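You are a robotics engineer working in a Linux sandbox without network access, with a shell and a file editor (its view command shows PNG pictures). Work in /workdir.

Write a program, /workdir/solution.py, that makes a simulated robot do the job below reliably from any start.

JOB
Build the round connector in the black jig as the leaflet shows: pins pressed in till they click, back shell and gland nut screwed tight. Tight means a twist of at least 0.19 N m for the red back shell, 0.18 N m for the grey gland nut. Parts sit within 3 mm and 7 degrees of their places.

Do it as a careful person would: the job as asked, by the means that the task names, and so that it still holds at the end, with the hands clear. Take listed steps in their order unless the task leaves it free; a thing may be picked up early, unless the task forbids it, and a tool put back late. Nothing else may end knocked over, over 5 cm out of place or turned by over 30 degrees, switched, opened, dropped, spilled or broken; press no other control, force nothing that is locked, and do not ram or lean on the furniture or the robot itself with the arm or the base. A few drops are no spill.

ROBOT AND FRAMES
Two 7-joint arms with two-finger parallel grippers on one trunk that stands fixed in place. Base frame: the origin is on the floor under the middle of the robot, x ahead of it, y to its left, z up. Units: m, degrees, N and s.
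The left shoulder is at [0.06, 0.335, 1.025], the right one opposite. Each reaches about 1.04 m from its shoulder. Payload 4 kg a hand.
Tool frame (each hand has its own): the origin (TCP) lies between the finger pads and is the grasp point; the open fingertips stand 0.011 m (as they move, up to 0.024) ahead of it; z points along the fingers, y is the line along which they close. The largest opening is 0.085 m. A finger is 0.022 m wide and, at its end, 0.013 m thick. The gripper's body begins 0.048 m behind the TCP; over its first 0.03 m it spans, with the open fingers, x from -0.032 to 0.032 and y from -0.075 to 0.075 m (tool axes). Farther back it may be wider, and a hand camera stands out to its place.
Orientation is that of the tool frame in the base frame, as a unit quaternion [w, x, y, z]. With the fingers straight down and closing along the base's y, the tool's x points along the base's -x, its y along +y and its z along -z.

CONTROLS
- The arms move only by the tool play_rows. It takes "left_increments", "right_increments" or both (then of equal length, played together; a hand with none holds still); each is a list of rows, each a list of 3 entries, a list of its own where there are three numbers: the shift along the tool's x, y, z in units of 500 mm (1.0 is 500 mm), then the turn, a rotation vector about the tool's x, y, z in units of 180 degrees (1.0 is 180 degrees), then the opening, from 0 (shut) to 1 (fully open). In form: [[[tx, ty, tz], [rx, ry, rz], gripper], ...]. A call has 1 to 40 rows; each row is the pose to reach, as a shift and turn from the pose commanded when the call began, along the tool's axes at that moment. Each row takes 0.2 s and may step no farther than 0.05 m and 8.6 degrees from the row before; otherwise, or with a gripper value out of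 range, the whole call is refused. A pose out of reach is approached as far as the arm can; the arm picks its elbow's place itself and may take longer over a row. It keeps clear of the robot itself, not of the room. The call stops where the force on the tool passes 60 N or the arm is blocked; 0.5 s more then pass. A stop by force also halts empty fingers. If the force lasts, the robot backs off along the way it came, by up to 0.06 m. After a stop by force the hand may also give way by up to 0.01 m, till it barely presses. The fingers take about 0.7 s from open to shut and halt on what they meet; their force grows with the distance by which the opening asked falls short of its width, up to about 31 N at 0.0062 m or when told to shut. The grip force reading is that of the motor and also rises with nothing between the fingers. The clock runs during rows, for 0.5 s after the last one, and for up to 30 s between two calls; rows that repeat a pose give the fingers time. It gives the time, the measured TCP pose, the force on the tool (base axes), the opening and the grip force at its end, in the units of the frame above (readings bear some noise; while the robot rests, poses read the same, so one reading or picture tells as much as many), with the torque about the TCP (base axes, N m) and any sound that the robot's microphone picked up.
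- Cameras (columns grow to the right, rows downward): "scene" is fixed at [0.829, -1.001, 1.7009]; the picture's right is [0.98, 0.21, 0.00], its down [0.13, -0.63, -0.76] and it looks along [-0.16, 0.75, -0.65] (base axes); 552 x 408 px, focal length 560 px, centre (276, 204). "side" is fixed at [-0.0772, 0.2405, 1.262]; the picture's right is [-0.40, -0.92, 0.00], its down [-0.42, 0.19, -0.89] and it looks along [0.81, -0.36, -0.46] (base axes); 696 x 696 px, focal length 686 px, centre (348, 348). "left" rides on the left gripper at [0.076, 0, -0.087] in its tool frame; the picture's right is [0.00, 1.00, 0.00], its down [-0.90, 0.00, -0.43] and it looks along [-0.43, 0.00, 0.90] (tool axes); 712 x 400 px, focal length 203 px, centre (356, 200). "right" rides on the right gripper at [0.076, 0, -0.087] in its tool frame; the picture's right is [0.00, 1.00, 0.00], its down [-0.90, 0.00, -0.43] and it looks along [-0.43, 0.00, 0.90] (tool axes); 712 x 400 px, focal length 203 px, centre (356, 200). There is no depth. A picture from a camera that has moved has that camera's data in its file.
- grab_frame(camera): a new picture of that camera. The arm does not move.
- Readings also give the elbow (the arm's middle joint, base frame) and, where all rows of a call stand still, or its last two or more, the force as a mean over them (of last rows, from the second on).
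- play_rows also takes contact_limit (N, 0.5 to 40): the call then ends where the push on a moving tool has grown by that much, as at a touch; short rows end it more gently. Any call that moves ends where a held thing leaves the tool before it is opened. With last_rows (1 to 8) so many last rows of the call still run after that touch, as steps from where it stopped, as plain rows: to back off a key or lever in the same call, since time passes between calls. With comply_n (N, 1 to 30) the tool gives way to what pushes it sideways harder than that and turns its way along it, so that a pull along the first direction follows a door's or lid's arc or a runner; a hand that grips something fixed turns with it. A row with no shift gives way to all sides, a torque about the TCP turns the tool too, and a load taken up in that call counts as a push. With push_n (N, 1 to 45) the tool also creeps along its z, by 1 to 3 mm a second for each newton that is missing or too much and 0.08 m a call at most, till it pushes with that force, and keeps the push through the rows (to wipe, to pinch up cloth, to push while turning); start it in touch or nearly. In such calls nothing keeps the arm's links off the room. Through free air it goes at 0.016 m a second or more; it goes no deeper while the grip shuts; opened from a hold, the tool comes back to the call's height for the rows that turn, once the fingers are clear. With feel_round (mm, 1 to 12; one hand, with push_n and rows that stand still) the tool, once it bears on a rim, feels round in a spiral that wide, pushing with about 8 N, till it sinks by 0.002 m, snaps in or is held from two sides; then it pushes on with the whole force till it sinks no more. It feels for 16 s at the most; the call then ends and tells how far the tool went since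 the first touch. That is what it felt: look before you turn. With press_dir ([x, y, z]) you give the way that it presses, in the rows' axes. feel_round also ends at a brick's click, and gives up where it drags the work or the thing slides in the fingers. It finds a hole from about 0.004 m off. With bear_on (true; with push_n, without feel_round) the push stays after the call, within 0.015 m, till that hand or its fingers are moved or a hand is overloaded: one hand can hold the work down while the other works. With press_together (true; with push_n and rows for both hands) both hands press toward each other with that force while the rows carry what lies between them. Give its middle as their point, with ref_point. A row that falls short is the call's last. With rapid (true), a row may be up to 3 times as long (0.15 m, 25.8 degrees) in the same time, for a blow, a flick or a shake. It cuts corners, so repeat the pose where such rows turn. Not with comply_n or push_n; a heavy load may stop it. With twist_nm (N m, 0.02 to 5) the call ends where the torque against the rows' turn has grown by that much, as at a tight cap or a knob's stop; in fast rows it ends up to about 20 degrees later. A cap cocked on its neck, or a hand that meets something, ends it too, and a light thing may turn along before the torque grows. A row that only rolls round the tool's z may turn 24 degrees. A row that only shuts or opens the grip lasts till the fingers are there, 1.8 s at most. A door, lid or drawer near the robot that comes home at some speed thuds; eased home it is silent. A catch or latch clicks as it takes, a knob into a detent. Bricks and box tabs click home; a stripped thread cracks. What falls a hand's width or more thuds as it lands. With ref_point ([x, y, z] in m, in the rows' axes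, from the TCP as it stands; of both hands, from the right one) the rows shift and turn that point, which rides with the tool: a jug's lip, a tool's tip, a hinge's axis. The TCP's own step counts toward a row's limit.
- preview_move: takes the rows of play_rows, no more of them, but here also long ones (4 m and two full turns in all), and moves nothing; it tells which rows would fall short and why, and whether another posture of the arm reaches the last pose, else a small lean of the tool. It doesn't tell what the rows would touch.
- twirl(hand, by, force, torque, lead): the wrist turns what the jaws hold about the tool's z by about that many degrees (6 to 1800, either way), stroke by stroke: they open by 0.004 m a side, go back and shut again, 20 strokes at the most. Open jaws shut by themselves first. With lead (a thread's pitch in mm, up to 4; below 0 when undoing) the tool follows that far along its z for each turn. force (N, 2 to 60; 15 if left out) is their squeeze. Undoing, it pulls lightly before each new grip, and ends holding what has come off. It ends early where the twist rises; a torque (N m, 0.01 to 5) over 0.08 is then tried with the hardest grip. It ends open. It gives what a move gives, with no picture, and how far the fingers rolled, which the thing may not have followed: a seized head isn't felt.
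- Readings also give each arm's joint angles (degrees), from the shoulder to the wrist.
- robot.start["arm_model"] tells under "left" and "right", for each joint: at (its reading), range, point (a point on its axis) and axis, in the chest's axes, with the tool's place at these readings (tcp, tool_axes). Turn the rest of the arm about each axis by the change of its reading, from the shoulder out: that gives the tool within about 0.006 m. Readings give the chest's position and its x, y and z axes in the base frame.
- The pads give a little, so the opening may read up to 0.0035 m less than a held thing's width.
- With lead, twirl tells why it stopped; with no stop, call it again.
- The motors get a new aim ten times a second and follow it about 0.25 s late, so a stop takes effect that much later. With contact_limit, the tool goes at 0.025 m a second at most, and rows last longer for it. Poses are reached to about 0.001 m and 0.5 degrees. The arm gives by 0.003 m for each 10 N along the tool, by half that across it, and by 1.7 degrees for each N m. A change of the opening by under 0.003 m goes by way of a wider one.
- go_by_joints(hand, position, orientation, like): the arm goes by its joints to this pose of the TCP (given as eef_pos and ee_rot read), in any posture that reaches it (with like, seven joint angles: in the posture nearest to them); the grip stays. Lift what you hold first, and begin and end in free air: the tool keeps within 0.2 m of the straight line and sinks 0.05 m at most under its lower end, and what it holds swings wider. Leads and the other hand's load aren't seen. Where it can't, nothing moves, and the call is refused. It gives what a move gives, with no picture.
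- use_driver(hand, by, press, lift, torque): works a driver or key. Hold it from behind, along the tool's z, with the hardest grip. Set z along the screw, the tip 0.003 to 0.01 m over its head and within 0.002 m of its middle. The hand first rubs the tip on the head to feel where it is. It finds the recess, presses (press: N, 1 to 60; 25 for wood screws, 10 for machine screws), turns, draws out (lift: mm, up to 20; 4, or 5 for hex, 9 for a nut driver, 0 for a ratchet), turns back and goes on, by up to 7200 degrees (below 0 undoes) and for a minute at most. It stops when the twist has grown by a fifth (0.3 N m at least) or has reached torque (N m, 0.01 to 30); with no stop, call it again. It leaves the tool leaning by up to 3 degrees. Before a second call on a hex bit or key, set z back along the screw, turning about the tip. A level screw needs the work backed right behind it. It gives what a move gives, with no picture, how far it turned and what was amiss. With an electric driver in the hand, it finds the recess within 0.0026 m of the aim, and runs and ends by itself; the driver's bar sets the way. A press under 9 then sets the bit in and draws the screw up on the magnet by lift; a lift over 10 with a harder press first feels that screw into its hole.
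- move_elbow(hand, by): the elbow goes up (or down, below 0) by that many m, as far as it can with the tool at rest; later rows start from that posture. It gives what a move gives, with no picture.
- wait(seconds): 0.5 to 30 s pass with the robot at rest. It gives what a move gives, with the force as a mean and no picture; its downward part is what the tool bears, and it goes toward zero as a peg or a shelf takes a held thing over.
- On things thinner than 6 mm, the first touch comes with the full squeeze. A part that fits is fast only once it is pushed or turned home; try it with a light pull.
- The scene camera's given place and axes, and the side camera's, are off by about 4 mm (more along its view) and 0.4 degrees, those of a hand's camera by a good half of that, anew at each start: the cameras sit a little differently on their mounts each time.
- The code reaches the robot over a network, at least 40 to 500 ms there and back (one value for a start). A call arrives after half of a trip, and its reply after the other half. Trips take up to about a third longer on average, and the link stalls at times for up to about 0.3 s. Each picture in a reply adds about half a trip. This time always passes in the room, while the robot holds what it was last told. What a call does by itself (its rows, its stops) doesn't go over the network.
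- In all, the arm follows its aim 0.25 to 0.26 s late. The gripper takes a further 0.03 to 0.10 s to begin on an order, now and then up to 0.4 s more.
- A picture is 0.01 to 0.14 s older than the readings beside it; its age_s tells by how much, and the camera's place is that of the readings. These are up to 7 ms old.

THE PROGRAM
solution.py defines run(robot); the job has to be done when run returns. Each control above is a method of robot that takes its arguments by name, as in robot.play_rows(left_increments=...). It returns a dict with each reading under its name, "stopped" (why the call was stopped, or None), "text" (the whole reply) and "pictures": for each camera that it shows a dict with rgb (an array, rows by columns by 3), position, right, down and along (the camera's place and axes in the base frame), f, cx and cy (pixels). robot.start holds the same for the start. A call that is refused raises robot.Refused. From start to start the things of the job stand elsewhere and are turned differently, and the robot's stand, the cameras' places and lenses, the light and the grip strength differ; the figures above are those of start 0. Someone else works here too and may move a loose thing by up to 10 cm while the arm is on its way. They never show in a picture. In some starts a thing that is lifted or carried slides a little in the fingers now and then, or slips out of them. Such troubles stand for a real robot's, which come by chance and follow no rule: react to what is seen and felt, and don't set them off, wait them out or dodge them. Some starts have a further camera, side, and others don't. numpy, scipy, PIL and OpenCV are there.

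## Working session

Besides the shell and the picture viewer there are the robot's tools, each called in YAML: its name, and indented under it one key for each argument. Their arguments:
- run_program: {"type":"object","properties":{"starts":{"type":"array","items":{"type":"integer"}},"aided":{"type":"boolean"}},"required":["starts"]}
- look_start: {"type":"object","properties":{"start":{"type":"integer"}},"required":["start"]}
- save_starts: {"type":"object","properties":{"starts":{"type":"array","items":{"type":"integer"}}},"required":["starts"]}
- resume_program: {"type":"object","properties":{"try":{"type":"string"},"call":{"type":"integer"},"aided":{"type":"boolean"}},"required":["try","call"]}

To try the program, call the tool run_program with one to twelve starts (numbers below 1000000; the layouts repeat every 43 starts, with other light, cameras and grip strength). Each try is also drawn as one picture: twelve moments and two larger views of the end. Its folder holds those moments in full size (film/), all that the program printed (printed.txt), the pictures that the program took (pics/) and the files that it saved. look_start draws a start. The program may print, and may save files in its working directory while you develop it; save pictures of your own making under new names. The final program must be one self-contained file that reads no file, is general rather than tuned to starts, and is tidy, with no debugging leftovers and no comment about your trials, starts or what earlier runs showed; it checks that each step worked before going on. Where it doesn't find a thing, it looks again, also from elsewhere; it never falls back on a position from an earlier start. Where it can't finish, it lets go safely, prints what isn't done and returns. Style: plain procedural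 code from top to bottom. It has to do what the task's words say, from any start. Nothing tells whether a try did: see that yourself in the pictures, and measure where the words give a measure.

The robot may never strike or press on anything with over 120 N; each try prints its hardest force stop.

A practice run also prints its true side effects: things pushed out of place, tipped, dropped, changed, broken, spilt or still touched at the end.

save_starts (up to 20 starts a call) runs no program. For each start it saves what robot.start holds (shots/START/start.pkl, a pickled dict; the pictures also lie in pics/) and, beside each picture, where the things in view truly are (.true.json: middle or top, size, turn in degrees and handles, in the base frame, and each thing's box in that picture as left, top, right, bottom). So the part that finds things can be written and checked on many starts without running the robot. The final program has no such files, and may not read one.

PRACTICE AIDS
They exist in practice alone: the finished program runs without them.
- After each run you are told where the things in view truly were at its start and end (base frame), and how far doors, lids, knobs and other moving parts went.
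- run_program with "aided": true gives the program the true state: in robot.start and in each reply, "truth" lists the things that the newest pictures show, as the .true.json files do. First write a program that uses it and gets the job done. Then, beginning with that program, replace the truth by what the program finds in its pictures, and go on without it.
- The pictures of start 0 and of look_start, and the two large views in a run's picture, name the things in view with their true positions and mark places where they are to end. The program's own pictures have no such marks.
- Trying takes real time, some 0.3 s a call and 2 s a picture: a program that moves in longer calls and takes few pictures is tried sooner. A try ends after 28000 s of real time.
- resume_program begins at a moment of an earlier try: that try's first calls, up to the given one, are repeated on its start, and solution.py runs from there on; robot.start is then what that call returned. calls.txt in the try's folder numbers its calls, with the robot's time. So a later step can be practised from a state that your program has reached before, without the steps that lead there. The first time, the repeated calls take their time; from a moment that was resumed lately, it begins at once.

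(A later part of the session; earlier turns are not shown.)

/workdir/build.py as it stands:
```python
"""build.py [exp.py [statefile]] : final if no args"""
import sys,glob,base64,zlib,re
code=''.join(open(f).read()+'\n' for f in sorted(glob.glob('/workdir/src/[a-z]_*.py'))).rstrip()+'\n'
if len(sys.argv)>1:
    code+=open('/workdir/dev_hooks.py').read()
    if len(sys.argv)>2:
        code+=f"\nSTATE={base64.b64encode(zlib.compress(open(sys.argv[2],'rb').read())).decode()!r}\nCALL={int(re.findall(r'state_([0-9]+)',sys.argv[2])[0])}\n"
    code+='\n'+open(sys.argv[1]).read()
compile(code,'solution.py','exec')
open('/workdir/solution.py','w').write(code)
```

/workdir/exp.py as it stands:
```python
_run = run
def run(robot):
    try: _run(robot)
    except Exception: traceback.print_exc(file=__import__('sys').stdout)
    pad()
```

```bash
cd /workdir && cat src/h_mend.py
```

```text
# ---------------------------------------------------------------- mending a fall

# Where the fingers can take a fallen part: its width there, and the height above its foot.
WAISTS = {"shell": [(.060, .024)], "insert": [(.045, .018)], "spacer": [(.045, .007)], "back": [(.059, .032)],
          "seal": [(.022, .014)], "ring": [(.030, .007)], "nut": [(.041, .011)],
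          "earth": [(.011, .057), (.0075, .030), (.0075, .009)], "brass": [(.010, .054), (.006, .028), (.006, .009)]}
TWO_WAY = ("spacer", "seal", "ring")  # alike at both ends
COLOURS = {"shell": ["grey"], "insert": ["orange"], "earth": ["green", "yellow"], "brass": ["yellow"], "spacer": ["paper"],
           "back": ["red"], "seal": ["black"], "ring": ["yellow"], "nut": ["grey"]}
SURE = 0.5  # a fit that ends a search
DULL = {"grey", "paper", "black"}  # colours that any thing may show


def hull_points(name, pose):
    """Points that enclose a thing, with a little to spare."""
    points = [box_corners((-a, a), (-b, b), (0, h)) for a, b, h in np.reshape(BLOCKS.get(name, []), (-1, 3)) + 0.003]
    points += [[(r + 0.004) * along(a) + z * UP for a in range(0, 360, 30) for z in (bottom, top + 0.002)]
               for r, bottom, top in BODIES.get(kind_of(name), ())]
    if name == "leaflet":
        points += [box_corners((-0.22, 0.22), [y], [z]) for y, z in ((-0.105, 0), (0.06, 0.275), (0.16, 0))]
    return carry(pose, np.vstack(points))


def own_colour(name, view):
    return np.max([colour_maps(view)[colour] for colour in COLOURS[kind_of(name)]], axis=0)


def lookalikes(name):
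    """Hulls of the other things that have this part's colour, the dot on the jig and the insert's ring among them."""
    colours = set(COLOURS[kind_of(name)])
    hulls = [hull_points(thing, pose) for thing, pose in S["things"].items()
             if thing != name and (thing == "leaflet" or colours & set(COLOURS.get(kind_of(thing), ())))]
    marks = (("yellow", "jig", (-0.035, -0.035, 0.031)), ("green", "insert", HOLES[0] + 0.026 * UP))
    return hulls + [carry(S["things"][thing], middle + box_corners((-0.008, 0.008), (-0.008, 0.008), [0]))
                    for colour, thing, middle in marks if colour in colours]


def outside(view, hulls):
    """The pixels that show neither the hand nor any of these hulls."""
    free = view["clear"].copy()
    for points in hulls:
        cv2.fillConvexPoly(free, cv2.convexHull(np.clip(project(view, points), -5000, 5000).astype(np.int32)), 0.0)
    return free


def colour_share(name, pose, views):
    """The share of a part's edges that have its colour on one side, where no lookalike is."""
    shown, count = 0.0, 0.0
    for view in views:
        rows = outline("fallen " + kind_of(name), pose, view, covers(name, pose))
        if len(rows):
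            uv, n = normals(view, pose, rows)
            free = sample(outside(view, lookalikes(name)), uv)
            shown += free @ sample(own_colour(name, view), uv + np.multiply.outer((-2, 2), n)).max(0)
            count += max(free.sum(), 0.5 * len(rows))
    return shown / max(count, 1)


def evidence(name, views, X):
    """How well the views agree that this part's colour is at these points, where nothing else accounts for it."""
    dull = COLOURS[kind_of(name)][0] in DULL
    hulls = [hull_points(thing, pose) for thing, pose in S["things"].items() if thing != name] if dull else lookalikes(name)
    total, weights = -1.0, 0.01
    for view in views:
        uv, eye = project(view, X), camera_pose(view)[:3, 3]
        behind = eye + (X - eye) * (eye[2] - S["bench"]) / np.maximum(eye[2] - X[..., 2:], 1e-3)
        weight = sample(outside(view, hulls), uv) * ((inside_bench(behind) > 0.005) | (not dull))
        for thing in ("rack", "jig"):
            low = (X[..., 2] < S["bench"] + BLOCKS[thing][0][2]) & (weight > 0)
            weight[low] *= ~hidden_by(thing, S["things"][thing], eye, X[low])
        total, weights = total + weight * (3 * sample(own_colour(name, view), uv) - 2), weights + weight
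    return np.maximum(total / weights, 0).astype(np.float32)


def sightings(name, views, near, radius):
    """The places round near where the views show something that may be this part's middle, likeliest first."""
    kind, cell = kind_of(name), 0.0025
    size = max(height_of(kind), 2 * BODIES[kind][0][0])
    plan = floor_plan(near, (radius, radius), cell)["points"]
    X = np.array([plan + (S["bench"] + z) * UP for z in np.arange(0.003, 0.16, 0.004)])
    found = evidence(name, views, X.reshape(-1, *plan.shape[1:])).reshape(X.shape[:-1]) * (inside_bench(plan) > 0)
    spread = size / 3 / np.array([0.004, cell, cell])
    score, places = gaussian_filter(found, spread, mode="constant"), []
    for _ in range(3):
        if score.max() < 0.0004:
            break
        place = peak = X[np.unravel_index(score.argmax(), score.shape)]
        for _ in range(3):
            weight = found * (np.linalg.norm(X - place, axis=-1) < 0.7 * size)
            place = np.tensordot(weight, X, 3) / (weight.sum() + 1e-9)
        if all(np.linalg.norm(place - known) > size / 2 for known in places):
            places.append(place)
        score[:, np.linalg.norm(plan[..., :2] - peak[:2], axis=-1) < size] = 0
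    return places


def measure_fallen(name, views, middle):
    """The pose of a part that lies anyhow about this point, on the bench or on something, and how well it fits."""
    kind, model = kind_of(name), "fallen " + kind_of(name)
    centre, hiding = frame(height_of(kind) / 2 * UP), covers(name, frame(middle))

    def refine(pose):
        spread = (0.01, 0.01, 0.01, 15, 15, 10 if kind in PERIOD else 0.01)
        pose, quality = fit(model, pose, views, spread, pose @ centre, hiding, reaches=(6, 4, 3, 2, 1.5, 1.5))
        return pose, quality * (0.3 + 0.7 * ramp(colour_share(name, pose, views), 0.15, 0.45))

    def merit(entry):
        pose, quality = entry
        as_laid = tilt_of(S["things"][name]) > 12 and pose[:3, 2] @ S["things"][name][:3, 2] > 0.8
        return quality + 0.1 * as_laid + (0.2 * ring_share(pose, views) if name == "insert" else 0)

    def best_of(poses, shifts, blur, before):
        starts = []
        for pose in scan(model, poses, shifts, views, before, blur):
            if len(starts) < 4 and not any(close_to(pose, start, 1, 25) for start in starts):
                starts.append(pose)
        return list(map(refine, starts))

    fits = [(frame(middle), 0.0)]
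    for tilts, step, level, span, rises in (((0, 75, 90, 105, 180), 6, 0, 0.027, [0]),
                                            (range(0, 181, 15), 15, middle[2] - 0.012, 0.009, (0, 0.004, 0.008, 0.012))):
        poses = [resting(kind, turn("z", yaw) @ turn("y", tilt)) for tilt in tilts for yaw in range(0, 360, step)
                 if tilt % 180 or yaw < PERIOD.get(kind, 1)]
        poses = [shifted(pose, (*middle[:2], max(S["bench"], level - (pose @ centre)[2, 3]))) for pose in poses]
        steps = np.arange(-span, span + 1e-6, 0.003)
        fits += best_of(poses, box_corners(steps, steps, rises), 2.0, [cover for cover in hiding if cover[0] != "rack"])
    for _ in range(3):
        rough, quality = max(fits, key=lambda entry: entry[1])
        shifts = box_corners((-0.002, 0, 0.002), (-0.002, 0, 0.002), np.arange(-0.008, 0.0081, 0.002)) @ rough[:3, :3].T
        for flip in (0, 180):
            fits += best_of([rough @ centre @ frame(R=turn("XYZ", (x, y + flip, spin))) @ np.linalg.inv(centre)
                             for x, y in ((0, 0), (13, 0), (-13, 0), (0, 13), (0, -13))
                             for spin in range(0, PERIOD.get(kind, 1), 9)], shifts, 1.5, hiding)
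        if max(entry[1] for entry in fits) < quality + 0.03:
            break
    return max(fits, key=merit)


def settled(name, pose, views):
    """A measured pose, made exact where the part rests on the bench on an end or on its side."""
    kind = kind_of(name)
    if kind in TWO_WAY and tilt_of(pose) > 90:
        pose = pose @ frame(height_of(kind) * UP, turn("y", 180))
    if not on_bench(name, pose):
        return pose
    tilt = min((0, 88 if name in RACKED else 90, 180), key=lambda tilt: abs(tilt - tilt_of(pose)))
    swing = tilt - tilt_of(pose) if abs(tilt - tilt_of(pose)) < (4 if tilt == 90 else 8) else 0
    R = Rotation.from_rotvec(swing * along(bearing(pose[:3, 2]) + 90), degrees=True).as_matrix() @ pose[:3, :3]
    middle = np.r_[carry(pose, height_of(kind) / 2 * UP)[:2], S["bench"]]
    return fit("fallen " + kind, shifted(resting(kind, R), middle), views, STANDING, frame(middle), covers(name, pose))[0]


def stands(name):
    """Whether a part is known to stand upright on the bench or in the rack."""
    pose = S["things"][name]
    return tilt_of(pose) < 0.5 and pose[2, 3] < S["bench"] + (0.008 if name in RACKED else 0.001)


def in_seat(name):
    """Whether a part is known to sit in its seat, if not yet pressed or screwed home."""
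    kind, pose, seat = kind_of(name), S["things"][name], seat_of(name)
    top = height_of(kind) * UP
    miss = carry(pose, top) - carry(seat, top)
    proud = ENTRY[kind] - 0.004 if kind in PRESSED else THREAD.get(kind, 0) + 0.002
    return (np.hypot(*miss[:2]) < 0.005 and tilt_of(pose) < 15 and -0.004 < miss[2] < proud
            and abs(wrap(heading(pose) - heading(seat), PERIOD.get(kind, 1))) < 8)


def touch_top(hand, name, height):
    """Let the shut fingertips down on a part's seat from that height; on a pin their edge, which so misses its neighbours.

    Returns the tool's pose for a part that is home.
    """
    top = carry(seat_of(name), (height_of(kind_of(name)) + fingertip(0)) * UP)
    if name in RACKED:
        poses = [tool_pose(top + 0.0075 * along(outward(name)), outward(name) + yaw) for yaw in (-15, 0, 15, 165, 180, 195)]
    else:
        poses = [tool_pose(top, heading(tool(hand)) + yaw) for yaw in range(0, 360, 30)]
    T = min(poses, key=lambda T: trouble_at(hand, T, height, 0, S["built"] + [name, "jig"]) + roll_between(hand, T, tool(hand)))
    S["opening"][hand] = 0.0
    travel(hand, shifted(T, height * UP), rest=1)
    settle(hand, shifted(T, height * UP), 0.0008)
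    lower(hand, shifted(T, -0.005 * UP), 3)
    return T


def feel_for(pin):
    """Whether a pin has fallen into its hole."""
    hand = S["builder"]
    use(hand)
    proud = -touch_top(hand, pin, 0.055)[2, 3] + tool(hand)[2, 3]
    rise(hand, 0.06 - proud)
    if -0.003 < proud < 0.008:
        S["things"][pin] = seat_of(pin)
    return -0.003 < proud < 0.008


def viewer(point):
    """The hand that is to look at this point, made ready."""
    spans = {hand: np.linalg.norm((point - shoulder(hand))[:2]) for hand in HANDS}
    hand = S["builder"] if spans[S["builder"]] < max(0.74, min(spans.values()) + 0.08) else other(S["builder"])
    use(hand)
    if hand not in S["calibrated"]:
        calibrate(hand)
    return hand


def can_rest(name, pose):
    """Whether a part can rest like this: about its seat, on the bench or on a thing, and not inside one."""
    kind, seat = kind_of(name), seat_of(name)
    low = heights(kind, pose)[0]
    if apart(pose, seat) < 0.01 and -0.004 < low - seat[2, 3] < ENTRY[kind] + 0.005:
        return True
    core = carry(pose, np.outer([waist for _, waist in WAISTS[kind]], UP))
    return (low > S["bench"] - 0.008 and gaps(core, [name]).min() > -0.002
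            and (on_bench(name, pose) or room(part_balls(name, pose), [name]) < 0.003))


def examine(name, point):
    """Look closely for a part round this point. Returns how well it fits, and its pose."""
    views = look_round(viewer(point), point)
    pose, quality = measure_fallen(name, views, (sightings(name, views, point, 0.04) + [point])[0])
    if quality < 0.33 or colour_share(name, pose, views) < 0.45 or not can_rest(name, pose):
        return 0.0, None
    return quality, settled(name, pose, views)


def search(name):
    """Find a part again, however it lies: at its last place, in its seat, round about, then all over the bench."""
    last, lift, best = S["things"][name], height_of(kind_of(name)) / 2 * UP, (0.0, None)
    if name in RACKED and in_rack(last):
        S["things"][name] = upright(np.r_[last[:2, 3], S["bench"] + IN_RACK[kind_of(name)]], 0)
    if stands(name) and look_for(name, look_from(viewer(last[:3, 3]), carry(S["things"][name], lift), 0, 0.11)):
        return
    if apart(last, seat_of(name)) < 0.04:
        if name in RACKED and feel_for(name):
            return
        best = examine(name, carry(seat_of(name), lift))
    elif tilt_of(last) > 12:
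        best = examine(name, carry(last, lift))
    bench, half = S["outline"]
    corners = carry(bench, box_corners((-half[0] / 2, half[0] / 2), (-half[1] / 2, half[1] / 2), [0]))
    for near in [np.r_[last[:2, 3], S["bench"]], *corners]:
        if best[0] < SURE:
            views = look_round(viewer(near), near, [(roll, 0.22, 0.0) for roll in (120, 40, -40, -120)])
            for point in sightings(name, views, near, 0.28):
                if best[0] < SURE and (not best[0] or np.linalg.norm(point - carry(best[1], lift)) > 0.03):
                    best = max(best, examine(name, point), key=lambda entry: entry[0])
        if best[0]:
            S["things"][name] = best[1]
            return
    raise Trouble("the %s is nowhere to be seen" % name)


def finger_pose(name, waist, width, yaw, lean, edge=0.0):
    """The tool's pose with the pads, that far off their middle, at this height of a fallen part, but no lower than it lies."""
    part, T = S["things"][name], tool_pose((0, 0, 0), yaw, lean)
    T = shifted(T, carry(part, waist * UP) - carry(T, np.array([edge, 0, fingertip(width) - 0.007])))
    return shifted(T, max(0, heights(kind_of(name), part)[0] + 0.001 - lowest_corner(T, width)) * UP)


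def ranked(name, holds):
    """These holds on a fallen part, each with each hand that can come down to it, cheapest first."""
    skip, options = touching(name), []
    for hold in holds:
        for hand in HANDS:
            cost = max(trouble_at(hand, T, 0.04, hold["opening"], skip) for T in hold["poses"]) + (hand != S["builder"])
            options.append(dict(hold, hand=hand, cost=hold["cost"] + cost))
    return sorted((option for option in options if option["cost"] < 18), key=lambda option: option["cost"])


def side_holds(name, tilts):
    """Holds across a fallen part from which a swing of the hand gives it one of these tilts."""
    kind, part = kind_of(name), S["things"][name]
    if 12 < tilt_of(part) < 168:
        yaws = bearing(part[:3, 2]) + np.array([0, 180])
    else:
        yaws = heading(part) + np.arange(0, 360, 90 if kind == "shell" else 15)
    holds = []
    for yaw in yaws:
        now = np.degrees(np.arctan2(part[:3, 2] @ along(yaw), part[2, 2]))
        for swing in {wrap(side * tilt - now) for tilt in tilts for side in (1, -1)}:
            rest = resting(kind, turn("y", swing) @ turn("z", -yaw) @ part[:3, :3])
            for lean in (lean for lean in range(-40, 81, 10) if -42 < lean + swing < 85):
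                effort = (lean / 50) ** 2 * (3 if name in RACKED else 1) + ((lean + swing) / 60) ** 2
                for k, (width, waist) in enumerate(WAISTS[kind][:1 if 0 in tilts else None]):
                    T = finger_pose(name, waist, width, yaw, lean, -np.clip(lean / 2000, -0.009, 0.009) * (k > 0))
                    holds.append({"cost": effort + k / 2, "poses": [T], "width": width, "opening": width + SPARE, "rest": rest})
    return holds


def end_holds(name):
    """Holds on the two ends of a lying pin."""
    part, length = S["things"][name], height_of(kind_of(name))
    if name not in RACKED or abs(tilt_of(part) - 90) > 10:
        return []
    return [{"cost": 2 + (edge / 0.0055) ** 4 + abs(lean) / 8, "width": length, "opening": length + 0.012,
             "poses": [finger_pose(name, length / 2, length, bearing(part[:3, 2]) + yaw, lean, edge)],
             "rest": resting(kind_of(name), part[:3, :3])}
            for yaw, lean, edge in box_corners((90, -90), range(-12, 13, 4), np.arange(-0.009, 0.01, 0.001))]


def way_out(name, course):
    """The shift along this course that frees a hemmed-in part most, and the room that it gains."""
    balls, steps = part_balls(name, S["things"][name]), np.arange(0, 0.14, 0.01)
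    path = np.outer(steps, np.r_[along(course), 0])
    free = np.minimum(room(balls + path[:, None], [name]), inside_bench((balls.mean(0) + path)[:, :3]) - 0.03)
    gain = (np.minimum(free, 0.045) - free[0] - 0.1 * steps) * (np.minimum.accumulate(free) > min(free[0], 0) - 0.002)
    return path[gain.argmax(), :3], gain.max()


def slide(T, shift, cost, width, opening):
    return {"cost": cost, "width": width, "opening": opening, "poses": [shifted(T, k * shift) for k in (0, 0.3, 0.6, 1)]}


def shoves(name):
    """Ways for the shut fingertips to get behind a hemmed-in part and push it out into the open."""
    part, holds = S["things"][name], []
    balls = part_balls(name, part)
    middle = np.r_[balls[:, :2].mean(0), heights(kind_of(name), part)[0] + 0.0015]
    for course in range(0, 360, 8):
        shift, gain = way_out(name, course)
        behind = ((balls[:, :3] - middle) @ along(course) - balls[:, 3]).min() - 0.018
        for yaw, lean, aside in box_corners((90, -90), (-12, 0, 12), np.arange(-0.012, 0.013, 0.006)) if gain > 0.01 else ():
            T = tool_pose((0, 0, 0), course + yaw, lean)
            tip = carry(T, fingertip(0) * UP) * (1, 1, 0) + lowest_corner(T, 0) * UP
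            T = shifted(T, middle + behind * along(course) + aside * along(course + 90) - tip)
            holds.append(slide(T, shift, 6 - 120 * gain + (aside / 0.008) ** 2 + abs(lean) / 24, 0.0, 0.0))
    return holds


def drags(name):
    """Ways for the fingers to pinch a pin lightly by its ends and draw it away from what it lies along."""
    across = bearing(S["things"][name][:3, 2]) + np.array([90, -90])
    shift, gain = max((way_out(name, course) for course in across), key=lambda way: way[1])
    return [slide(hold["poses"][0], shift, hold["cost"] - 120 * gain, hold["width"] - 0.002, hold["opening"])
            for hold in end_holds(name) if gain > 0.005]


def go_over(name, hold, *further):
    """Bring the hand over a hold if the arm can go down to it and on through the further poses. Tells whether it could."""
    hand, T = hold["hand"], hold["poses"][0]
    use(hand)
    S["opening"][hand] = min(hold["opening"], FULL_OPENING)
    above = shifted(clear_above(hand, name, T), 0.009 * UP)
    if not reachable(hand, above, *hold["poses"], *further):
        return False
    S["tried"].append(T)
    travel(hand, above)
    return True


def pick_fallen(name, hold, *further):
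    """Take a part by this hold. Tells whether the arm could go there."""
    if not go_over(name, hold, *further):
        return False
    reach_for(hold["hand"], name, hold["poses"][0], hold["opening"])
    grip(hold["hand"], name, hold["width"])
    return True


def pick_fallen_pin(name):
    """Take a lying pin so that the building hand can seat it. Tells whether there was a way."""
    options = []
    for hold in ranked(name, side_holds(name, [0])):
        if hold["hand"] == S["builder"]:
            T = hold["poses"][0]
            cost, seated = best_place(S["builder"], name, np.linalg.inv(T) @ S["things"][name], T)
            options.append((hold["cost"] + cost, hold, seated))
    return any(pick_fallen(name, hold, shifted(hold["poses"][0], 0.08 * UP), shifted(seated, 0.06 * UP), seated)
               for cost, hold, seated in sorted(options, key=lambda option: option[0]) if cost < 8)


def slide_free(name):
    """Slide a hemmed-in part out into the open. Tells whether there was a way."""
    for hold in ranked(name, shoves(name) + drags(name))[:8]:
        if go_over(name, hold):
            hand, first, last = hold["hand"], hold["poses"][0], hold["poses"][-1]
            reach_for(hand, name, first, hold["opening"])
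            set_opening(hand, hold["width"])
            glide(hand, [last], stride=0.005, contact_limit=5)
            set_opening(hand, hold["opening"])
            S["things"][name] = shifted(S["things"][name], (tool(hand) - first)[:3, 3] * (1, 1, 0))
            rise(hand, headroom(name, first) + 0.03)
            return True
    return False


def relay(name, holds):
    """Take a fallen part by the first of these holds that the arm can reach and lay it down anew. Tells whether it could."""
    for hold in holds:
        if pick_fallen(name, hold):
            set_down(hold["hand"], name, hold["rest"])
            if name in TWO_WAY and tilt_of(S["things"][name]) > 170:
                S["things"][name] = S["things"][name] @ frame(height_of(name) * UP, turn("y", 180))
            return True
    return False


def turn_over(name):
    """Stand a fallen part up on the bench, or else bring it where that is easier."""
    standing = [] if name in RACKED else ranked(name, side_holds(name, [0, 180] if name in TWO_WAY else [0]))
    lying = ranked(name, side_holds(name, [88 if name in RACKED else 90]) + end_holds(name))
    easy = [hold for hold in standing[:8] + lying[:8] if hold["cost"] < 6]
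    if not (relay(name, easy) or slide_free(name) or relay(name, lying[:12])):
        raise Trouble("the %s lies where the fingers cannot take it" % name)
    search(name)


def make_safe():
    """After a mishap: put back what is still held, open the fingers and draw them up."""
    hand, held = S["busy"], S["held"]
    if gripping():
        try:
            lay(hand, held["home"] @ np.linalg.inv(held["pose"]), 0.055 if held["name"] in RACKED else 0.015)
        except Trouble:
            if gripping():
                lower(hand, shifted(tool(hand), -0.2 * UP), 3)
    if S["held"]:
        let_go(hand, 0.01)
    elif S["opening"][hand] == 0:
        set_opening(hand, S["now"][hand + "_width"] + SPARE)
    rise(hand, 0.05)
```

```bash
cd /workdir && cat src/i_job.py; cat dev_hooks.py
```

```text
# ---------------------------------------------------------------- the job

ORDER = ("shell", "insert", *RACKED, "spacer", "back", "seal", "ring", "nut")
SEATED = (0.0007, 0.0007, 0.0005, 0.5, 0.5, 2.0)


def approach(name, sought):
    """Bring a hand over a standing part, looking and choosing afresh until it is right. Returns None if the part is gone."""
    hand = None
    for attempt in range(5):
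        hand, T, fetch = choose_grasp(name, hand)
        ready = shifted(T, ready_height(name) * UP)
        if attempt and hand == S["busy"] and close_to(tool(hand), ready, 0.03, 50 if attempt > 1 else 20):
            return hand, T, fetch
        use(hand)
        S["opening"][hand] = max(GRIPS[kind_of(name)][0] + SPARE, 0.05)
        travel(hand, ready)
        view = snap(hand)
        seen = look_for(name, view)
        notice_moves(view)
        if seen and name in RACKED:
            follow_rack(name)
        if not (seen or sought):
            return None
    raise Trouble("no steady sight of the %s" % name)


def take(name):
    """Get the part into the building hand, from wherever it is."""
    sought = False
    for _ in range(6):
        if stands(name):
            grasp = approach(name, sought)
            sought = not grasp
        elif tilt_of(S["things"][name]) < 12:
            hand, T, fetch = choose_grasp(name)
            use(hand)
            S["opening"][hand] = GRIPS[kind_of(name)][0] + SPARE
            travel(hand, shifted(T, ready_height(name) * UP))
            grasp = hand, T, name not in RACKED
        elif name in RACKED and pick_fallen_pin(name):
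            return
        else:
            turn_over(name)
            continue
        if not grasp:
            search(name)
            continue
        hand, T, fetch = grasp
        reach_for(hand, name, T, GRIPS[kind_of(name)][0] + SPARE)
        grip(hand, name, GRIPS[kind_of(name)][0])
        look_at_held()
        if not fetch:
            return
        set_down(hand, name, np.eye(4))
        S["things"][name] = upright(np.r_[S["things"][name][:2, 3], S["bench"]], heading(S["things"][name]))
    raise Trouble("the %s could not be taken" % name)


def line_up(hand, name):
    """Carry the held part to just above its seat. Returns the tool's pose with the part seated."""
    above = (ENTRY[kind_of(name)] + 0.0025) * UP
    for attempt in range(3):
        T = best_place(hand, name, S["held"]["pose"], tool(hand))[1]
        if T is None:
            raise Trouble("the %s cannot be turned to its seat" % name)
        if attempt == 2 or attempt and close_to(tool(hand), shifted(T, above + 0.012 * UP), 0.02, 8):
            break
        travel(hand, shifted(T, above + 0.012 * UP))
        look_at_held()
    glide(hand, [shifted(T, above + 0.004 * UP)], stride=0.01, rest=1)
    settle(hand, shifted(T, above + 0.004 * UP), 0.0005, S["held"]["pose"][:3, 3])
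    return T


def push_down(hand, **options):
    stay(hand, 6, press_dir=(-UP @ tool(hand)[:3, :3]).tolist(), **options)


def sink(hand, T, beyond):
    """Let the held part down to T or that far beyond, pushing lightly past whatever it only grazes."""
    for _ in range(3):
        lower(hand, shifted(T, -beyond * UP), 5)
        caught = tool(hand)[2, 3]
        if caught > T[2, 3] + 0.0015:
            push_down(hand, push_n=8)
        check_grip()
        if not T[2, 3] + 0.0015 < tool(hand)[2, 3] < caught - 0.002:
            return


def set_in(hand, name):
    """Lower the held part into its seat, feeling for the opening if it catches on a rim."""
    kind = kind_of(name)
    for attempt in range(3):
        T = line_up(hand, name)
        short = THREAD.get(kind, 0)
        if name in RACKED:
            short = seat_of(name)[2, 3] + height_of(kind) + 0.002 - lowest_corner(T, S["held"]["width"])
        T = shifted(T, short * UP)
        sink(hand, T, 0 if name in RACKED else 0.006)
        if tool(hand)[2, 3] > T[2, 3] + 0.005:
            push_down(hand, push_n=10, feel_round=4 + attempt)
            check_grip()
        if tool(hand)[2, 3] < T[2, 3] + 0.005 and apart(tool(hand), T) < 0.007:
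            return
        rise(hand, T[2, 3] - short + ENTRY[kind] + 0.012 - tool(hand)[2, 3])
    raise Trouble("the %s does not go into its seat" % name)


def press_home(hand, name):
    """Press a part down with the fingertips until it is at its height; a pin is to click."""
    for force in (8, 16, 25):
        T = touch_top(hand, name, 0.018)
        stay(hand, 5, push_n=force)
        proud = tool(hand)[2, 3] - T[2, 3]
        rise(hand, 0.018 - proud)
        if abs(proud) < 0.002 and (name not in RACKED or "snap" in S["heard"] or force == 25):
            return
        if proud < -0.003:
            break
    raise Trouble("the %s does not press home" % name)


def screw_down(hand, name):
    """Turn a part that stands on its thread until it holds the twist."""
    for _ in range(5):
        reply = ask("twirl", hand=hand, by=1440, lead=PITCH[name], torque=TWIST)
        S["opening"][hand] = min(reply[hand + "_width"], FULL_OPENING)
        if "torque asked" in (reply["stopped"] or "") and float(reply["fingers rolled"]) < 20:
            return
    raise Trouble("the %s does not come tight" % name)


def check_seated(hand, name):
    """Look at a part in its seat, if need be from several sides, and keep its measured pose."""
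    kind, seat = kind_of(name), seat_of(name)
    spread = SEATED[:5] + (SEATED[5] if kind in PERIOD else 0.01,)
    for attempt in range(2):
        views = look_round(hand, carry(seat, height_of(kind) * UP)) if attempt else [snap(hand)]
        pose, quality = fit(kind, seat, views, spread, covers=covers(name, seat), reaches=(3, 2, 1.5, 1.5))
        if (quality > 0.35 and abs(pose[2, 3] - seat[2, 3]) < 0.002 and colour_share(name, pose, views) > 0.35
                and top_up(name, pose, views)):
            S["things"][name] = upright(np.r_[pose[:2, 3], seat[2, 3]], heading(pose))
            return
    raise Trouble("the %s does not sit right" % name)


def build(name):
    """Bring a part into its seat, make it fast and check it."""
    hand, kind = S["builder"], kind_of(name)
    if not in_seat(name):
        take(name)
        S["heard"] = ""
        set_in(hand, name)
        if name not in THREAD:
            let_go(hand, height_of(kind) + (tool(hand) @ S["held"]["pose"])[2, 3] - lowest_corner(tool(hand), 0) + 0.004)
    else:
        use(hand)
        T = direct_grasp(name, S["things"][name])[1]
        if T is None:
            raise Trouble("the %s is out of reach" % name)
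        S["opening"][hand] = GRIPS[kind][0] + SPARE
        travel(hand, shifted(T, ready_height(name) * UP))
        if name in THREAD:
            reach_for(hand, name, T, GRIPS[kind][0] + SPARE)
    S["held"], S["things"][name] = None, seat_of(name)
    if kind in PRESSED:
        press_home(hand, name)
    if name in THREAD:
        screw_down(hand, name)
    if name not in RACKED:
        S["opening"][hand] = max(GRIPS[kind][0] + SPARE, 0.05)
        rise(hand, headroom(name, tool(hand)) + 0.025)
        check_seated(hand, name)


def build_with_care(name):
    """Build a part in. After a mishap find it again and start over."""
    S["tried"] = []
    for attempt in range(8):
        if attempt:
            search(name)
        try:
            build(name)
            S["built"].append(name)
            return
        except Trouble as trouble:
            print("Trying again:", trouble)
            make_safe()
    raise Trouble("the %s could not be fitted" % name)


def choose_builder():
    def cost(hand):
        seat = S["things"]["jig"][:3, 3]
        spans = [np.linalg.norm(p + WRIST * UP - shoulder(hand)) for p in (seat + 0.06 * UP, seat + 0.18 * UP)]
        spans += [np.linalg.norm(S["things"][name][:3, 3] + (WRIST + 0.1) * UP - shoulder(hand)) for name in RACKED]
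        loose = [np.linalg.norm(S["things"][name][:3, 3] + (WRIST + 0.05) * UP - shoulder(hand)) for name in LOOSE]
        beyond = np.maximum(0, np.abs(np.array(spans + loose) - 0.5) - 0.19)
        return beyond @ ([400] * 2 + [40] * 5 + [10] * 7) + 0.1 * spans[0]
    return min(HANDS, key=cost)


def begin(robot):
    S.update(robot=robot, now=robot.start, things={}, built=[], calibrated=[], tried=[], held=None, busy=None, heard="",
             opening={hand: FULL_OPENING for hand in HANDS},
             offsets={hand: [] for hand in HANDS}, mount={hand: np.zeros(6) for hand in HANDS})
    views = [make_view(camera, picture, robot.start) for camera, picture in robot.start["pictures"].items()]
    S["bench"] = bench_height(views)
    for attempt in range(3):
        survey(views)
        hand = S["builder"] = choose_builder()
        close = calibrate(hand)
        if hand in S["calibrated"]:
            return survey(views + close)
        del S["things"]["jig"]
        views += [look_from(hand, S["outline"][0][:3, 3], roll, 0.3) for roll in (-60 - 30 * attempt, 60 + 30 * attempt)]
    raise Trouble("the jig was not found")


def run(robot):
    try:
        begin(robot)
        for name in ORDER:
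            build_with_care(name)
        print("The connector is built.")
    except Trouble as trouble:
        print("Stopped, as %s. Not fitted: %s." % (trouble, ", ".join(name for name in ORDER if name not in S["built"])))
    try:
        if S["busy"]:
            make_safe()
            park(S["busy"])
    except Trouble as trouble:
        print("The hand could not be parked:", trouble)


# ================= development hooks
import pickle, base64, time, traceback, zlib
np.set_printoptions(precision=2, suppress=True, linewidth=200)
D = {"calls": 0, "truth": {}, "n": 0, "views": []}
SHORT={'flanged shell':'shell','orange insert':'insert','white pin spacer':'spacer','black rubber seal':'seal','yellow clamp ring':'ring','green earth pin':'earth','brass pin':'brass','red back shell':'back','grey gland nut':'nut','pin rack':'rack','leaflet':'leaflet'}
def ps(T): return f"({T[0,3]*1e3:.1f} {T[1,3]*1e3:.1f} {T[2,3]*1e3:.1f} y{heading(T):.1f} t{tilt_of(T):.1f})"
def log(*a): print(f"[{D['calls']} {S['now']['time_s']:.0f}s]", *a)
def tr(kind):
    return [({k: v for k, v in t.items() if k not in ('name', 'box', 'size', 'box_px')}) for t in D["truth"].get(kind, [])]
_ask = ask
def ask(control, **arguments):
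    D["calls"] += 1
    r = _ask(control, **arguments)
    if r.get("truth"):
        seen = {}
        for t in r["truth"]: seen.setdefault(SHORT.get(t["name"], t["name"]), []).append(t)
        D["truth"].update(seen)
    extra = {k: v for k, v in r.items() if not k.startswith(("left", "right", "chest")) and k not in ("text", "pictures", "truth", "time_s") and v and not k.startswith("stopped in") and control != "preview_move"}
    if control == "preview_move" and "short" in r["text"]: log("preview", r["text"][:150])
    if extra.get("stopped") and "as much as was asked" in extra["stopped"]: extra["stopped"] = "TOUCH z%.1f" % (tool(S["busy"])[2, 3] * 1000)
    if "push_n" in arguments: extra["push"] = "%s z%.1f" % ({k: v for k, v in arguments.items() if k in ("push_n", "feel_round")}, tool(S["busy"])[2, 3] * 1000)
    if extra:
        h = S.get("busy") or "right"
        log(control, {k: str(v)[:70 if k == 'stopped' and 'as much as' in str(v) else 400] for k, v in extra.items()}, r.get(h + "_contact_force"), "w", r.get(h + "_width"))
    return r
_snap = snap
def snap(camera):
    v = _snap(camera)
    D["n"] += 1
    keep = {k: v[k] for k in v if k != "rgb" and k != "clear"}
    keep.update(rgb=v["rgb"].astype(np.uint8), clear=v["clear"].astype(np.uint8))
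    pickle.dump({"view": keep, "S": state(), "truth": D["truth"]}, open(f"v{D['calls']:04d}.pkl", "wb"))
    return v
def state(): return {k: v for k, v in S.items() if k != "robot" and k != "now"} | {"now": {k: v for k, v in S["now"].items() if k != "pictures"}}
def checkpoint(tag):
    pickle.dump(state(), open(f"state_{D['calls']:04d}_{tag.replace(' ','')}.pkl", "wb")); log("checkpoint", tag)
def spy(name, after):
    f = globals()[name]
    def g(*a, **k):
        r = f(*a, **k)
        try: after(r, *a, **k)
        except Exception: traceback.print_exc()
        return r
    globals()[name] = g
spy("look_for", lambda r, name, *a, **k: log("look_for", name, r, ps(S["things"][name]), "q", round(D.get("q", 0), 2)))
spy("measure", lambda r, *a, **k: D.update(q=r[1]))
spy("choose_grasp", lambda r, name, *a: log("choose", name, r[0], ps(r[1]), r[2]))
spy("look_at_held", lambda r: log("held", S["held"]["name"], "q", r and round(r, 2), S["held"]["pose"][:3, 3] * 1000, "axis", np.degrees(S["held"]["pose"][:2, 2]), "w", S["now"][S["held"]["hand"] + "_width"]))
spy("grip", lambda r, hand, name, w: log("picked", name, S["held"]["pose"][:3, 3] * 1000, "axis", np.degrees(S["held"]["pose"][:2, 2])))
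spy("calibrate", lambda r, hand: log("calibrated", hand, ps(S["things"]["jig"]), S["mount"][hand] * 1000, round(match("jig", S["things"]["jig"], r), 2)))
spy("survey", lambda r, v: log("survey", S["bench"], {k: ps(p) for k, p in S["things"].items() if not k.startswith("brass")}))
def terr(name, T):
    best = None
    for t in D["truth"].get(kind_of(name), []):
        if "centre" not in t: continue
        h = {"shell": .038, "insert": .026, "earth": .066, "brass": .063, "spacer": .012, "back": .076, "seal": .022, "ring": .012, "nut": .0265}[kind_of(name)]
        c = carry(T, np.array([0, .0018 * (name == "insert"), h / 2])); d = (c - t["centre"]) * 1000
        if best is None or np.linalg.norm(d) < np.linalg.norm(best[0]): best = (d, t["tilt"], round(wrap(heading(T) - t["yaw"], PERIOD.get(name, 1e-3)), 1))
    return "" if best is None else f"ERR {np.round(best[0],1)} tilt {best[1]} dyaw {best[2]}"
spy("fit", lambda r, *a, **k: D.update(qf=r[1], pf=r[0]))
spy("check_seated", lambda r, hand, name: log("seated", name, "q", round(D["qf"], 2), "off", (D["pf"][:3, 3] - seat_of(name)[:3, 3]) * 1000, terr(name, D["pf"])))
spy("look_at_held", lambda r: log("      ", terr(S["held"]["name"], tool(S["held"]["hand"]) @ S["held"]["pose"])))
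spy("look_for", lambda r, name, *a, **k: log("      ", terr(name, S["things"][name])))
spy("set_in", lambda r, hand, name: log("set_in", name, ((tool(hand) @ S["held"]["pose"])[:3, 3] - seat_of(name)[:3, 3]) * 1000))
def resume(robot):
    S.update(pickle.loads(zlib.decompress(base64.b64decode(STATE)))); S.update(robot=robot, now=robot.start); S.setdefault("heard", ""); S.setdefault("tried", []); D["calls"] = CALL
spy("measure_fallen", lambda r, name, views, m: log("fallen", name, ps(r[0]), "q %.2f colour %.2f" % (r[1], colour_share(name, r[0], views)), terr(name, r[0])))
spy("search", lambda r, name: log("FOUND", name, ps(S["things"][name]), terr(name, S["things"][name])))
spy("set_down", lambda r, hand, name, rest: log("set_down", name, ps(S["things"][name]), "lean", round(leaning(tool(hand)))))
spy("unwind", lambda r, hand: log("UNWOUND", np.round(S["now"][hand + "_joint angles"])))
spy("slide_free", lambda r, name: log("PUSHED", name, r, ps(S["things"][name])))
spy("follow_rack", lambda r, name: log("rack", ps(S["things"]["rack"]), tr("rack")))
spy("go_over", lambda r, name, h, *f: log("pick_fallen", name, r, h["hand"], "cost %.1f" % h["cost"], "yaw", round(heading(h["poses"][0])), "lean", round(leaning(h["poses"][0])), "open", h["opening"], "slide %.0f" % (apart(h["poses"][0], h["poses"][-1]) * 1000), [(round(heading(F)), round(leaning(F))) for F in f[-1:]], np.round(S["now"][h["hand"] + "_joint angles"])))
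spy("ranked", lambda r, name, holds: log("options", name, [(float(round(o["cost"], 1)), o["hand"][0], round(leaning(o["poses"][0])), round(o["opening"], 3)) for o in r[:4]]))
spy("examine", lambda r, name, p: log("examined", p * 1000, round(r[0], 2)))
_make_safe = make_safe
def make_safe():
    if len(S["built"]) < len(ORDER): log("MISHAP", {k: tr(k) for k in D["truth"] if k == kind_of(ORDER[len(S["built"])])}); checkpoint("mishap")
    _make_safe()
_bwc = build_with_care
def build_with_care(name):
    checkpoint(name); _bwc(name)
def pad(): print("=" * 2400, "built", len(S["built"]), "t", S["now"]["time_s"])
spy("touch_top", lambda r, hand, name, h: log("touch", name, "proud %.1f" % ((tool(hand)[2, 3] - r[2, 3]) * 1000)))
```

```bash
cd /workdir && cp -r src tmp/src_034 && python build.py exp.py && python -c "print([(s,s%43) for s in range(2152,2188,3)])"
```

```text
[(2152, 2), (2155, 5), (2158, 8), (2161, 11), (2164, 14), (2167, 17), (2170, 20), (2173, 23), (2176, 26), (2179, 29), (2182, 32), (2185, 35)]
```

run_program:
  starts: [2152,2155,2158,2161,2164,2167,2170,2173,2176,2179,2182,2185]
  aided: true

```text
start 2152: the program ran to its end; ended at 881 s after 369 calls; force stops 0; side effects: none; picture: runs/035_start2152/film.png
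truly, at the start (base frame, m): flanged shell middle [0.673, -0.025, 0.759], turned -69.0 degrees; orange insert middle [0.431, 0.377, 0.753], turned -141.0 degrees; white pin spacer middle [0.839, 0.067, 0.746], turned 40.0 degrees; black rubber seal middle [0.704, 0.141, 0.751], turned -63.0 degrees; yellow clamp ring middle [0.512, 0.13, 0.746], turned 1.0 degrees; green earth pin middle [0.421, 0.219, 0.777], turned -11.0 degrees; brass pin middle [0.354, 0.232, 0.778], turned -11.0 degrees; brass pin middle [0.387, 0.225, 0.778], turned -11.0 degrees; brass pin middle [0.454, 0.212, 0.778], turned -11.0 degrees; brass pin middle [0.487, 0.205, 0.778], turned -11.0 degrees; red back shell middle [0.796, -0.033, 0.778], turned 34.0 degrees; grey gland nut middle [0.898, 0.109, 0.753], turned -96.0 degrees; pin rack middle [0.421, 0.219, 0.765], turned -11.0 degrees; leaflet middle [0.717, 0.323, 0.873], turned -48.0 degrees
truly, at the end (base frame, m): flanged shell middle [0.608, 0.113, 0.763], turned -44.0 degrees; orange insert middle [0.61, 0.114, 0.783], turned -44.0 degrees; white pin spacer middle [0.609, 0.113, 0.802], turned 28.0 degrees; black rubber seal middle [0.608, 0.113, 0.845], turned -66.0 degrees; yellow clamp ring middle [0.608, 0.114, 0.852], turned 0.0 degrees; green earth pin middle [0.619, 0.124, 0.783], turned 15.0 degrees; brass pin middle [0.622, 0.107, 0.785], turned -3.0 degrees; brass pin middle [0.606, 0.099, 0.785], turned 43.0 degrees; brass pin middle [0.594, 0.111, 0.785], turned -27.0 degrees; brass pin middle [0.602, 0.126, 0.785], turned -27.0 degrees; red back shell middle [0.608, 0.113, 0.808], turned -25.0 degrees; grey gland nut middle [0.608, 0.113, 0.849], turned -70.0 degrees; door lever middle [0.538, 0.837, 1.021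], turned to -0.0 degrees (shut 0.0, open 40.0)
truly, parts that move: door lever turns from 0 (shut) to 40 (open) degrees: -0 at the start, -0 to -0 on the way, -0 at the end
[-0.25  0.45  0.22] ERR [-0.2  0.4  0.2] tilt 0 dyaw -0.0
The connector is built.
=============================================================================================================================================================================================================================================================================================================================================================================================================================================================================================================================================================================================================================================================================================================================================================================================================================================================================================================================================================================================================================================================================================================================================================================================================================================================================================================================================================================================================================================================================================================================================================================================================================================================================================================================================================================================================================================================================================================================================================================================================================================================================================================================================================================================================================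=================================================================================================================================================================================================================================================================== built 12 t 881.2

start 2155: the program ran to its end; ended at 838 s after 371 calls; force stops 0; side effects: none; picture: runs/035_start2155/film.png
truly, at the start (base frame, m): flanged shell middle [0.486, -0.113, 0.759], turned -128.0 degrees; orange insert middle [0.573, 0.123, 0.753], turned -131.0 degrees; white pin spacer middle [0.894, -0.143, 0.746], turned 96.0 degrees; black rubber seal middle [0.614, -0.25, 0.751], turned 161.0 degrees; yellow clamp ring middle [0.789, -0.137, 0.746], turned 175.0 degrees; green earth pin middle [0.419, 0.08, 0.777], turned -50.0 degrees; brass pin middle [0.375, 0.132, 0.778], turned -50.0 degrees; brass pin middle [0.397, 0.106, 0.778], turned -50.0 degrees; brass pin middle [0.441, 0.054, 0.778], turned -50.0 degrees; brass pin middle [0.463, 0.029, 0.778], turned -50.0 degrees; red back shell middle [0.702, -0.27, 0.778], turned -97.0 degrees; grey gland nut middle [0.705, -0.11, 0.753], turned -157.0 degrees; pin rack middle [0.419, 0.08, 0.765], turned -50.0 degrees; leaflet middle [0.763, 0.14, 0.873], turned -46.0 degrees
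truly, at the end (base frame, m): flanged shell middle [0.573, -0.064, 0.763], turned -44.0 degrees; orange insert middle [0.574, -0.062, 0.783], turned -43.0 degrees; white pin spacer middle [0.573, -0.063, 0.802], turned 29.0 degrees; black rubber seal middle [0.573, -0.063, 0.845], turned -175.0 degrees; yellow clamp ring middle [0.573, -0.063, 0.852], turned -166.0 degrees; green earth pin middle [0.582, -0.053, 0.783], turned -99.0 degrees; brass pin middle [0.586, -0.069, 0.785], turned -72.0 degrees; brass pin middle [0.571, -0.078, 0.785], turned -68.0 degrees; brass pin middle [0.558, -0.066, 0.785], turned -86.0 degrees; brass pin middle [0.566, -0.051, 0.785], turned -55.0 degrees; red back shell middle [0.573, -0.064, 0.808], turned -81.0 degrees; grey gland nut middle [0.573, -0.064, 0.849], turned -165.0 degrees; door lever middle [0.503, 0.66, 1.021], turned to -0.0 degrees (shut 0.0, open 40.0); door middle [0.298, 0.864, 0.999], turned to 0.0 degrees (shut 0.0, open 100.0)
truly, parts that move: door lever turns from 0 (shut) to 40 (open) degrees: -0 at the start, -0 to -0 on the way, -0 at the end; door turns from 0 (shut) to 100 (open) degrees: 0 at the start, 0 to 0 on the way, 0 at the end
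[-0.    0.74  0.18] ERR [-0.4  0.5  0.2] tilt 0 dyaw -0.0
The connector is built.
==============================================================================================================================================================================================================================================================================================================================================================================================================================================================================================================================================================================================================================================================================================================================================================================================================================================================================================================================================================================================================================================================================================================================================================================================================================================================================================================================================================================================================================================================================================================================================================================================================================================================================================================================================================================================================================================================================================================================================================================================================================================================================================================================================================================================================================================================================================================================================================================================================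================================================================================== built 12 t 838.1

start 2158: the program ran to its end; ended at 1186 s after 464 calls; force stops 0; side effects: none; picture: runs/035_start2158/film.png
truly, at the start (base frame, m): flanged shell middle [0.295, -0.272, 0.759], turned 18.0 degrees; orange insert middle [0.332, -0.117, 0.753], turned -167.0 degrees; white pin spacer middle [0.274, -0.384, 0.746], turned -161.0 degrees; black rubber seal middle [0.43, -0.527, 0.751], turned 146.0 degrees; yellow clamp ring middle [0.493, -0.44, 0.746], turned 61.0 degrees; green earth pin middle [0.476, -0.163, 0.777], turned -89.0 degrees; brass pin middle [0.475, -0.095, 0.778], turned -89.0 degrees; brass pin middle [0.475, -0.129, 0.778], turned -89.0 degrees; brass pin middle [0.476, -0.197, 0.778], turned -89.0 degrees; brass pin middle [0.477, -0.231, 0.778], turned -89.0 degrees; red back shell middle [0.482, -0.599, 0.778], turned -37.0 degrees; grey gland nut middle [0.308, -0.535, 0.753], turned 160.0 degrees; pin rack middle [0.476, -0.163, 0.765], turned -89.0 degrees; leaflet middle [0.694, -0.268, 0.873], turned -97.0 degrees
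truly, at the end (base frame, m): flanged shell middle [0.41, -0.35, 0.763], turned -89.0 degrees; orange insert middle [0.412, -0.349, 0.783], turned -89.0 degrees; white pin spacer middle [0.41, -0.349, 0.802], turned -161.0 degrees; black rubber seal middle [0.411, -0.35, 0.845], turned 175.0 degrees; yellow clamp ring middle [0.41, -0.351, 0.852], turned 76.0 degrees; green earth pin middle [0.425, -0.349, 0.783], turned -133.0 degrees; brass pin middle [0.415, -0.363, 0.785], turned -85.0 degrees; brass pin middle [0.399, -0.358, 0.785], turned -119.0 degrees; brass pin middle [0.398, -0.341, 0.785], turned -90.0 degrees; brass pin middle [0.414, -0.335, 0.785], turned -96.0 degrees; red back shell middle [0.41, -0.35, 0.808], turned -5.0 degrees; grey gland nut middle [0.41, -0.35, 0.849], turned 173.0 degrees
8 off [0.83 0.94 0.37] ERR [0.2 0.2 0.4] tilt 0 dyaw 0.0
The connector is built.
==================================================================================================================================================================================================================================================================================================================================================================================================================================================================================================================================================================================================================================================================================================================================================================================================================================================================================================================================================================================================================================================================================================================================================================================================================================================================================================================================================================================================================================================================================================================================================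============================================================================================================================================================================================================================================================================================================================================================================================================================================================================================================================================================================================================================================================================================================================================================================================================================================================================================================================================== built 12 t 1185.9

start 2161: the program ran to its end; ended at 923 s after 383 calls; force stops 0; side effects: none; picture: runs/035_start2161/film.png
truly, at the start (base frame, m): flanged shell middle [0.399, 0.05, 0.759], turned 138.0 degrees; orange insert middle [0.359, 0.19, 0.753], turned 118.0 degrees; white pin spacer middle [0.45, -0.027, 0.746], turned -114.0 degrees; black rubber seal middle [0.677, -0.004, 0.751], turned 78.0 degrees; yellow clamp ring middle [0.688, -0.094, 0.746], turned -23.0 degrees; green earth pin middle [0.512, 0.181, 0.777], turned -34.0 degrees; brass pin middle [0.456, 0.219, 0.778], turned -34.0 degrees; brass pin middle [0.484, 0.2, 0.778], turned -34.0 degrees; brass pin middle [0.54, 0.161, 0.778], turned -34.0 degrees; brass pin middle [0.568, 0.142, 0.778], turned -34.0 degrees; red back shell middle [0.793, -0.089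, 0.778], turned -114.0 degrees; grey gland nut middle [0.578, -0.131, 0.753], turned -112.0 degrees; pin rack middle [0.512, 0.181, 0.765], turned -34.0 degrees; leaflet middle [0.773, 0.173, 0.873], turned -49.0 degrees
truly, at the end (base frame, m): flanged shell middle [0.573, 0.007, 0.763], turned -44.0 degrees; orange insert middle [0.574, 0.008, 0.783], turned -45.0 degrees; white pin spacer middle [0.573, 0.007, 0.802], turned -117.0 degrees; black rubber seal middle [0.573, 0.007, 0.845], turned 80.0 degrees; yellow clamp ring middle [0.573, 0.007, 0.852], turned -53.0 degrees; green earth pin middle [0.583, 0.017, 0.783], turned 1.0 degrees; brass pin middle [0.586, 0.001, 0.785], turned -35.0 degrees; brass pin middle [0.571, -0.007, 0.785], turned -73.0 degrees; brass pin middle [0.559, 0.005, 0.785], turned -57.0 degrees; brass pin middle [0.566, 0.02, 0.785], turned -89.0 degrees; red back shell middle [0.573, 0.007, 0.808], turned -173.0 degrees; grey gland nut middle [0.573, 0.007, 0.849], turned -119.0 degrees; door lever middle [0.503, 0.731, 1.021], turned to -0.0 degrees (shut 0.0, open 40.0); door middle [0.298, 0.935, 0.999], turned to 0.0 degrees (shut 0.0, open 100.0)
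truly, parts that move: door lever turns from 0 (shut) to 40 (open) degrees: -0 at the start, -0 to -0 on the way, -0 at the end; door turns from 0 (shut) to 100 (open) degrees: 0 at the start, 0 to 0 on the way, 0 at the end
 [-0.28 -0.12  0.11] ERR [-0.6 -0.   0.3] tilt 0 dyaw 0.0
The connector is built.
============================================================================================================================================================================================================================================================================================================================================================================================================================================================================================================================================================================================================================================================================================================================================================================================================================================================================================================================================================================================================================================================================================================================================================================================================================================================================================================================================================================================================================================================================================================================================================================================================================================================================================================================================================================================================================================================================================================================================================================================================================================================================================================================================================================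==================================================================================================================================================================================================================================================================================================================== built 12 t 923.1

start 2164: the program ran to its end; ended at 844 s after 341 calls; force stops 0; side effects: none; picture: runs/035_start2164/film.png
truly, at the start (base frame, m): flanged shell middle [0.308, 0.039, 0.759], turned 12.0 degrees; orange insert middle [0.319, 0.153, 0.753], turned -155.0 degrees; white pin spacer middle [0.501, -0.045, 0.746], turned -89.0 degrees; black rubber seal middle [0.469, -0.268, 0.751], turned 95.0 degrees; yellow clamp ring middle [0.352, -0.251, 0.746], turned -166.0 degrees; green earth pin middle [0.468, 0.197, 0.777], turned -56.0 degrees; brass pin middle [0.431, 0.254, 0.778], turned -56.0 degrees; brass pin middle [0.449, 0.225, 0.778], turned -56.0 degrees; brass pin middle [0.487, 0.169, 0.778], turned -56.0 degrees; brass pin middle [0.506, 0.14, 0.778], turned -56.0 degrees; red back shell middle [0.376, -0.105, 0.778], turned -116.0 degrees; grey gland nut middle [0.41, -0.241, 0.753], turned 80.0 degrees; pin rack middle [0.468, 0.197, 0.765], turned -56.0 degrees; leaflet middle [0.696, 0.028, 0.873], turned -91.0 degrees
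truly, at the end (base frame, m): flanged shell middle [0.41, 0.05, 0.763], turned -90.0 degrees; orange insert middle [0.412, 0.05, 0.783], turned -90.0 degrees; white pin spacer middle [0.41, 0.05, 0.802], turned -90.0 degrees; black rubber seal middle [0.409, 0.05, 0.845], turned 109.0 degrees; yellow clamp ring middle [0.409, 0.05, 0.852], turned -135.0 degrees; green earth pin middle [0.425, 0.05, 0.783], turned -36.0 degrees; brass pin middle [0.415, 0.036, 0.785], turned -105.0 degrees; brass pin middle [0.398, 0.041, 0.785], turned 0.0 degrees; brass pin middle [0.398, 0.058, 0.785], turned -74.0 degrees; brass pin middle [0.415, 0.064, 0.785], turned -74.0 degrees; red back shell middle [0.41, 0.05, 0.808], turned -95.0 degrees; grey gland nut middle [0.41, 0.05, 0.849], turned 69.0 degrees; orange top plate middle [0.474, -0.58, 0.758], turned -90.0 degrees; black stripper plate middle [0.55, -0.58, 0.756], turned -90.0 degrees; plate rest middle [0.55, -0.58, 0.746], turned -90.0 degrees
off [1.07 0.56 0.31] ERR [-0.2  0.2  0.3] tilt 0 dyaw 0.0
The connector is built.
=======================================================================================================================================================================================================================================================================================================================================================================================================================================================================================================================================================================================================================================================================================================================================================================================================================================================================================================================================================================================================================================================================================================================================================================================================================================================================================================================================================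========================================================================================================================================================================================================================================================================================================================================================================================================================================================================================================================================================================================================================================================================================================================================================================================================================================================================================================================================================================================================================================================================================================================================= built 12 t 843.6

start 2167: the program ran to its end; ended at 886 s after 390 calls; force stops 0; side effects: none; picture: runs/035_start2167/film.png
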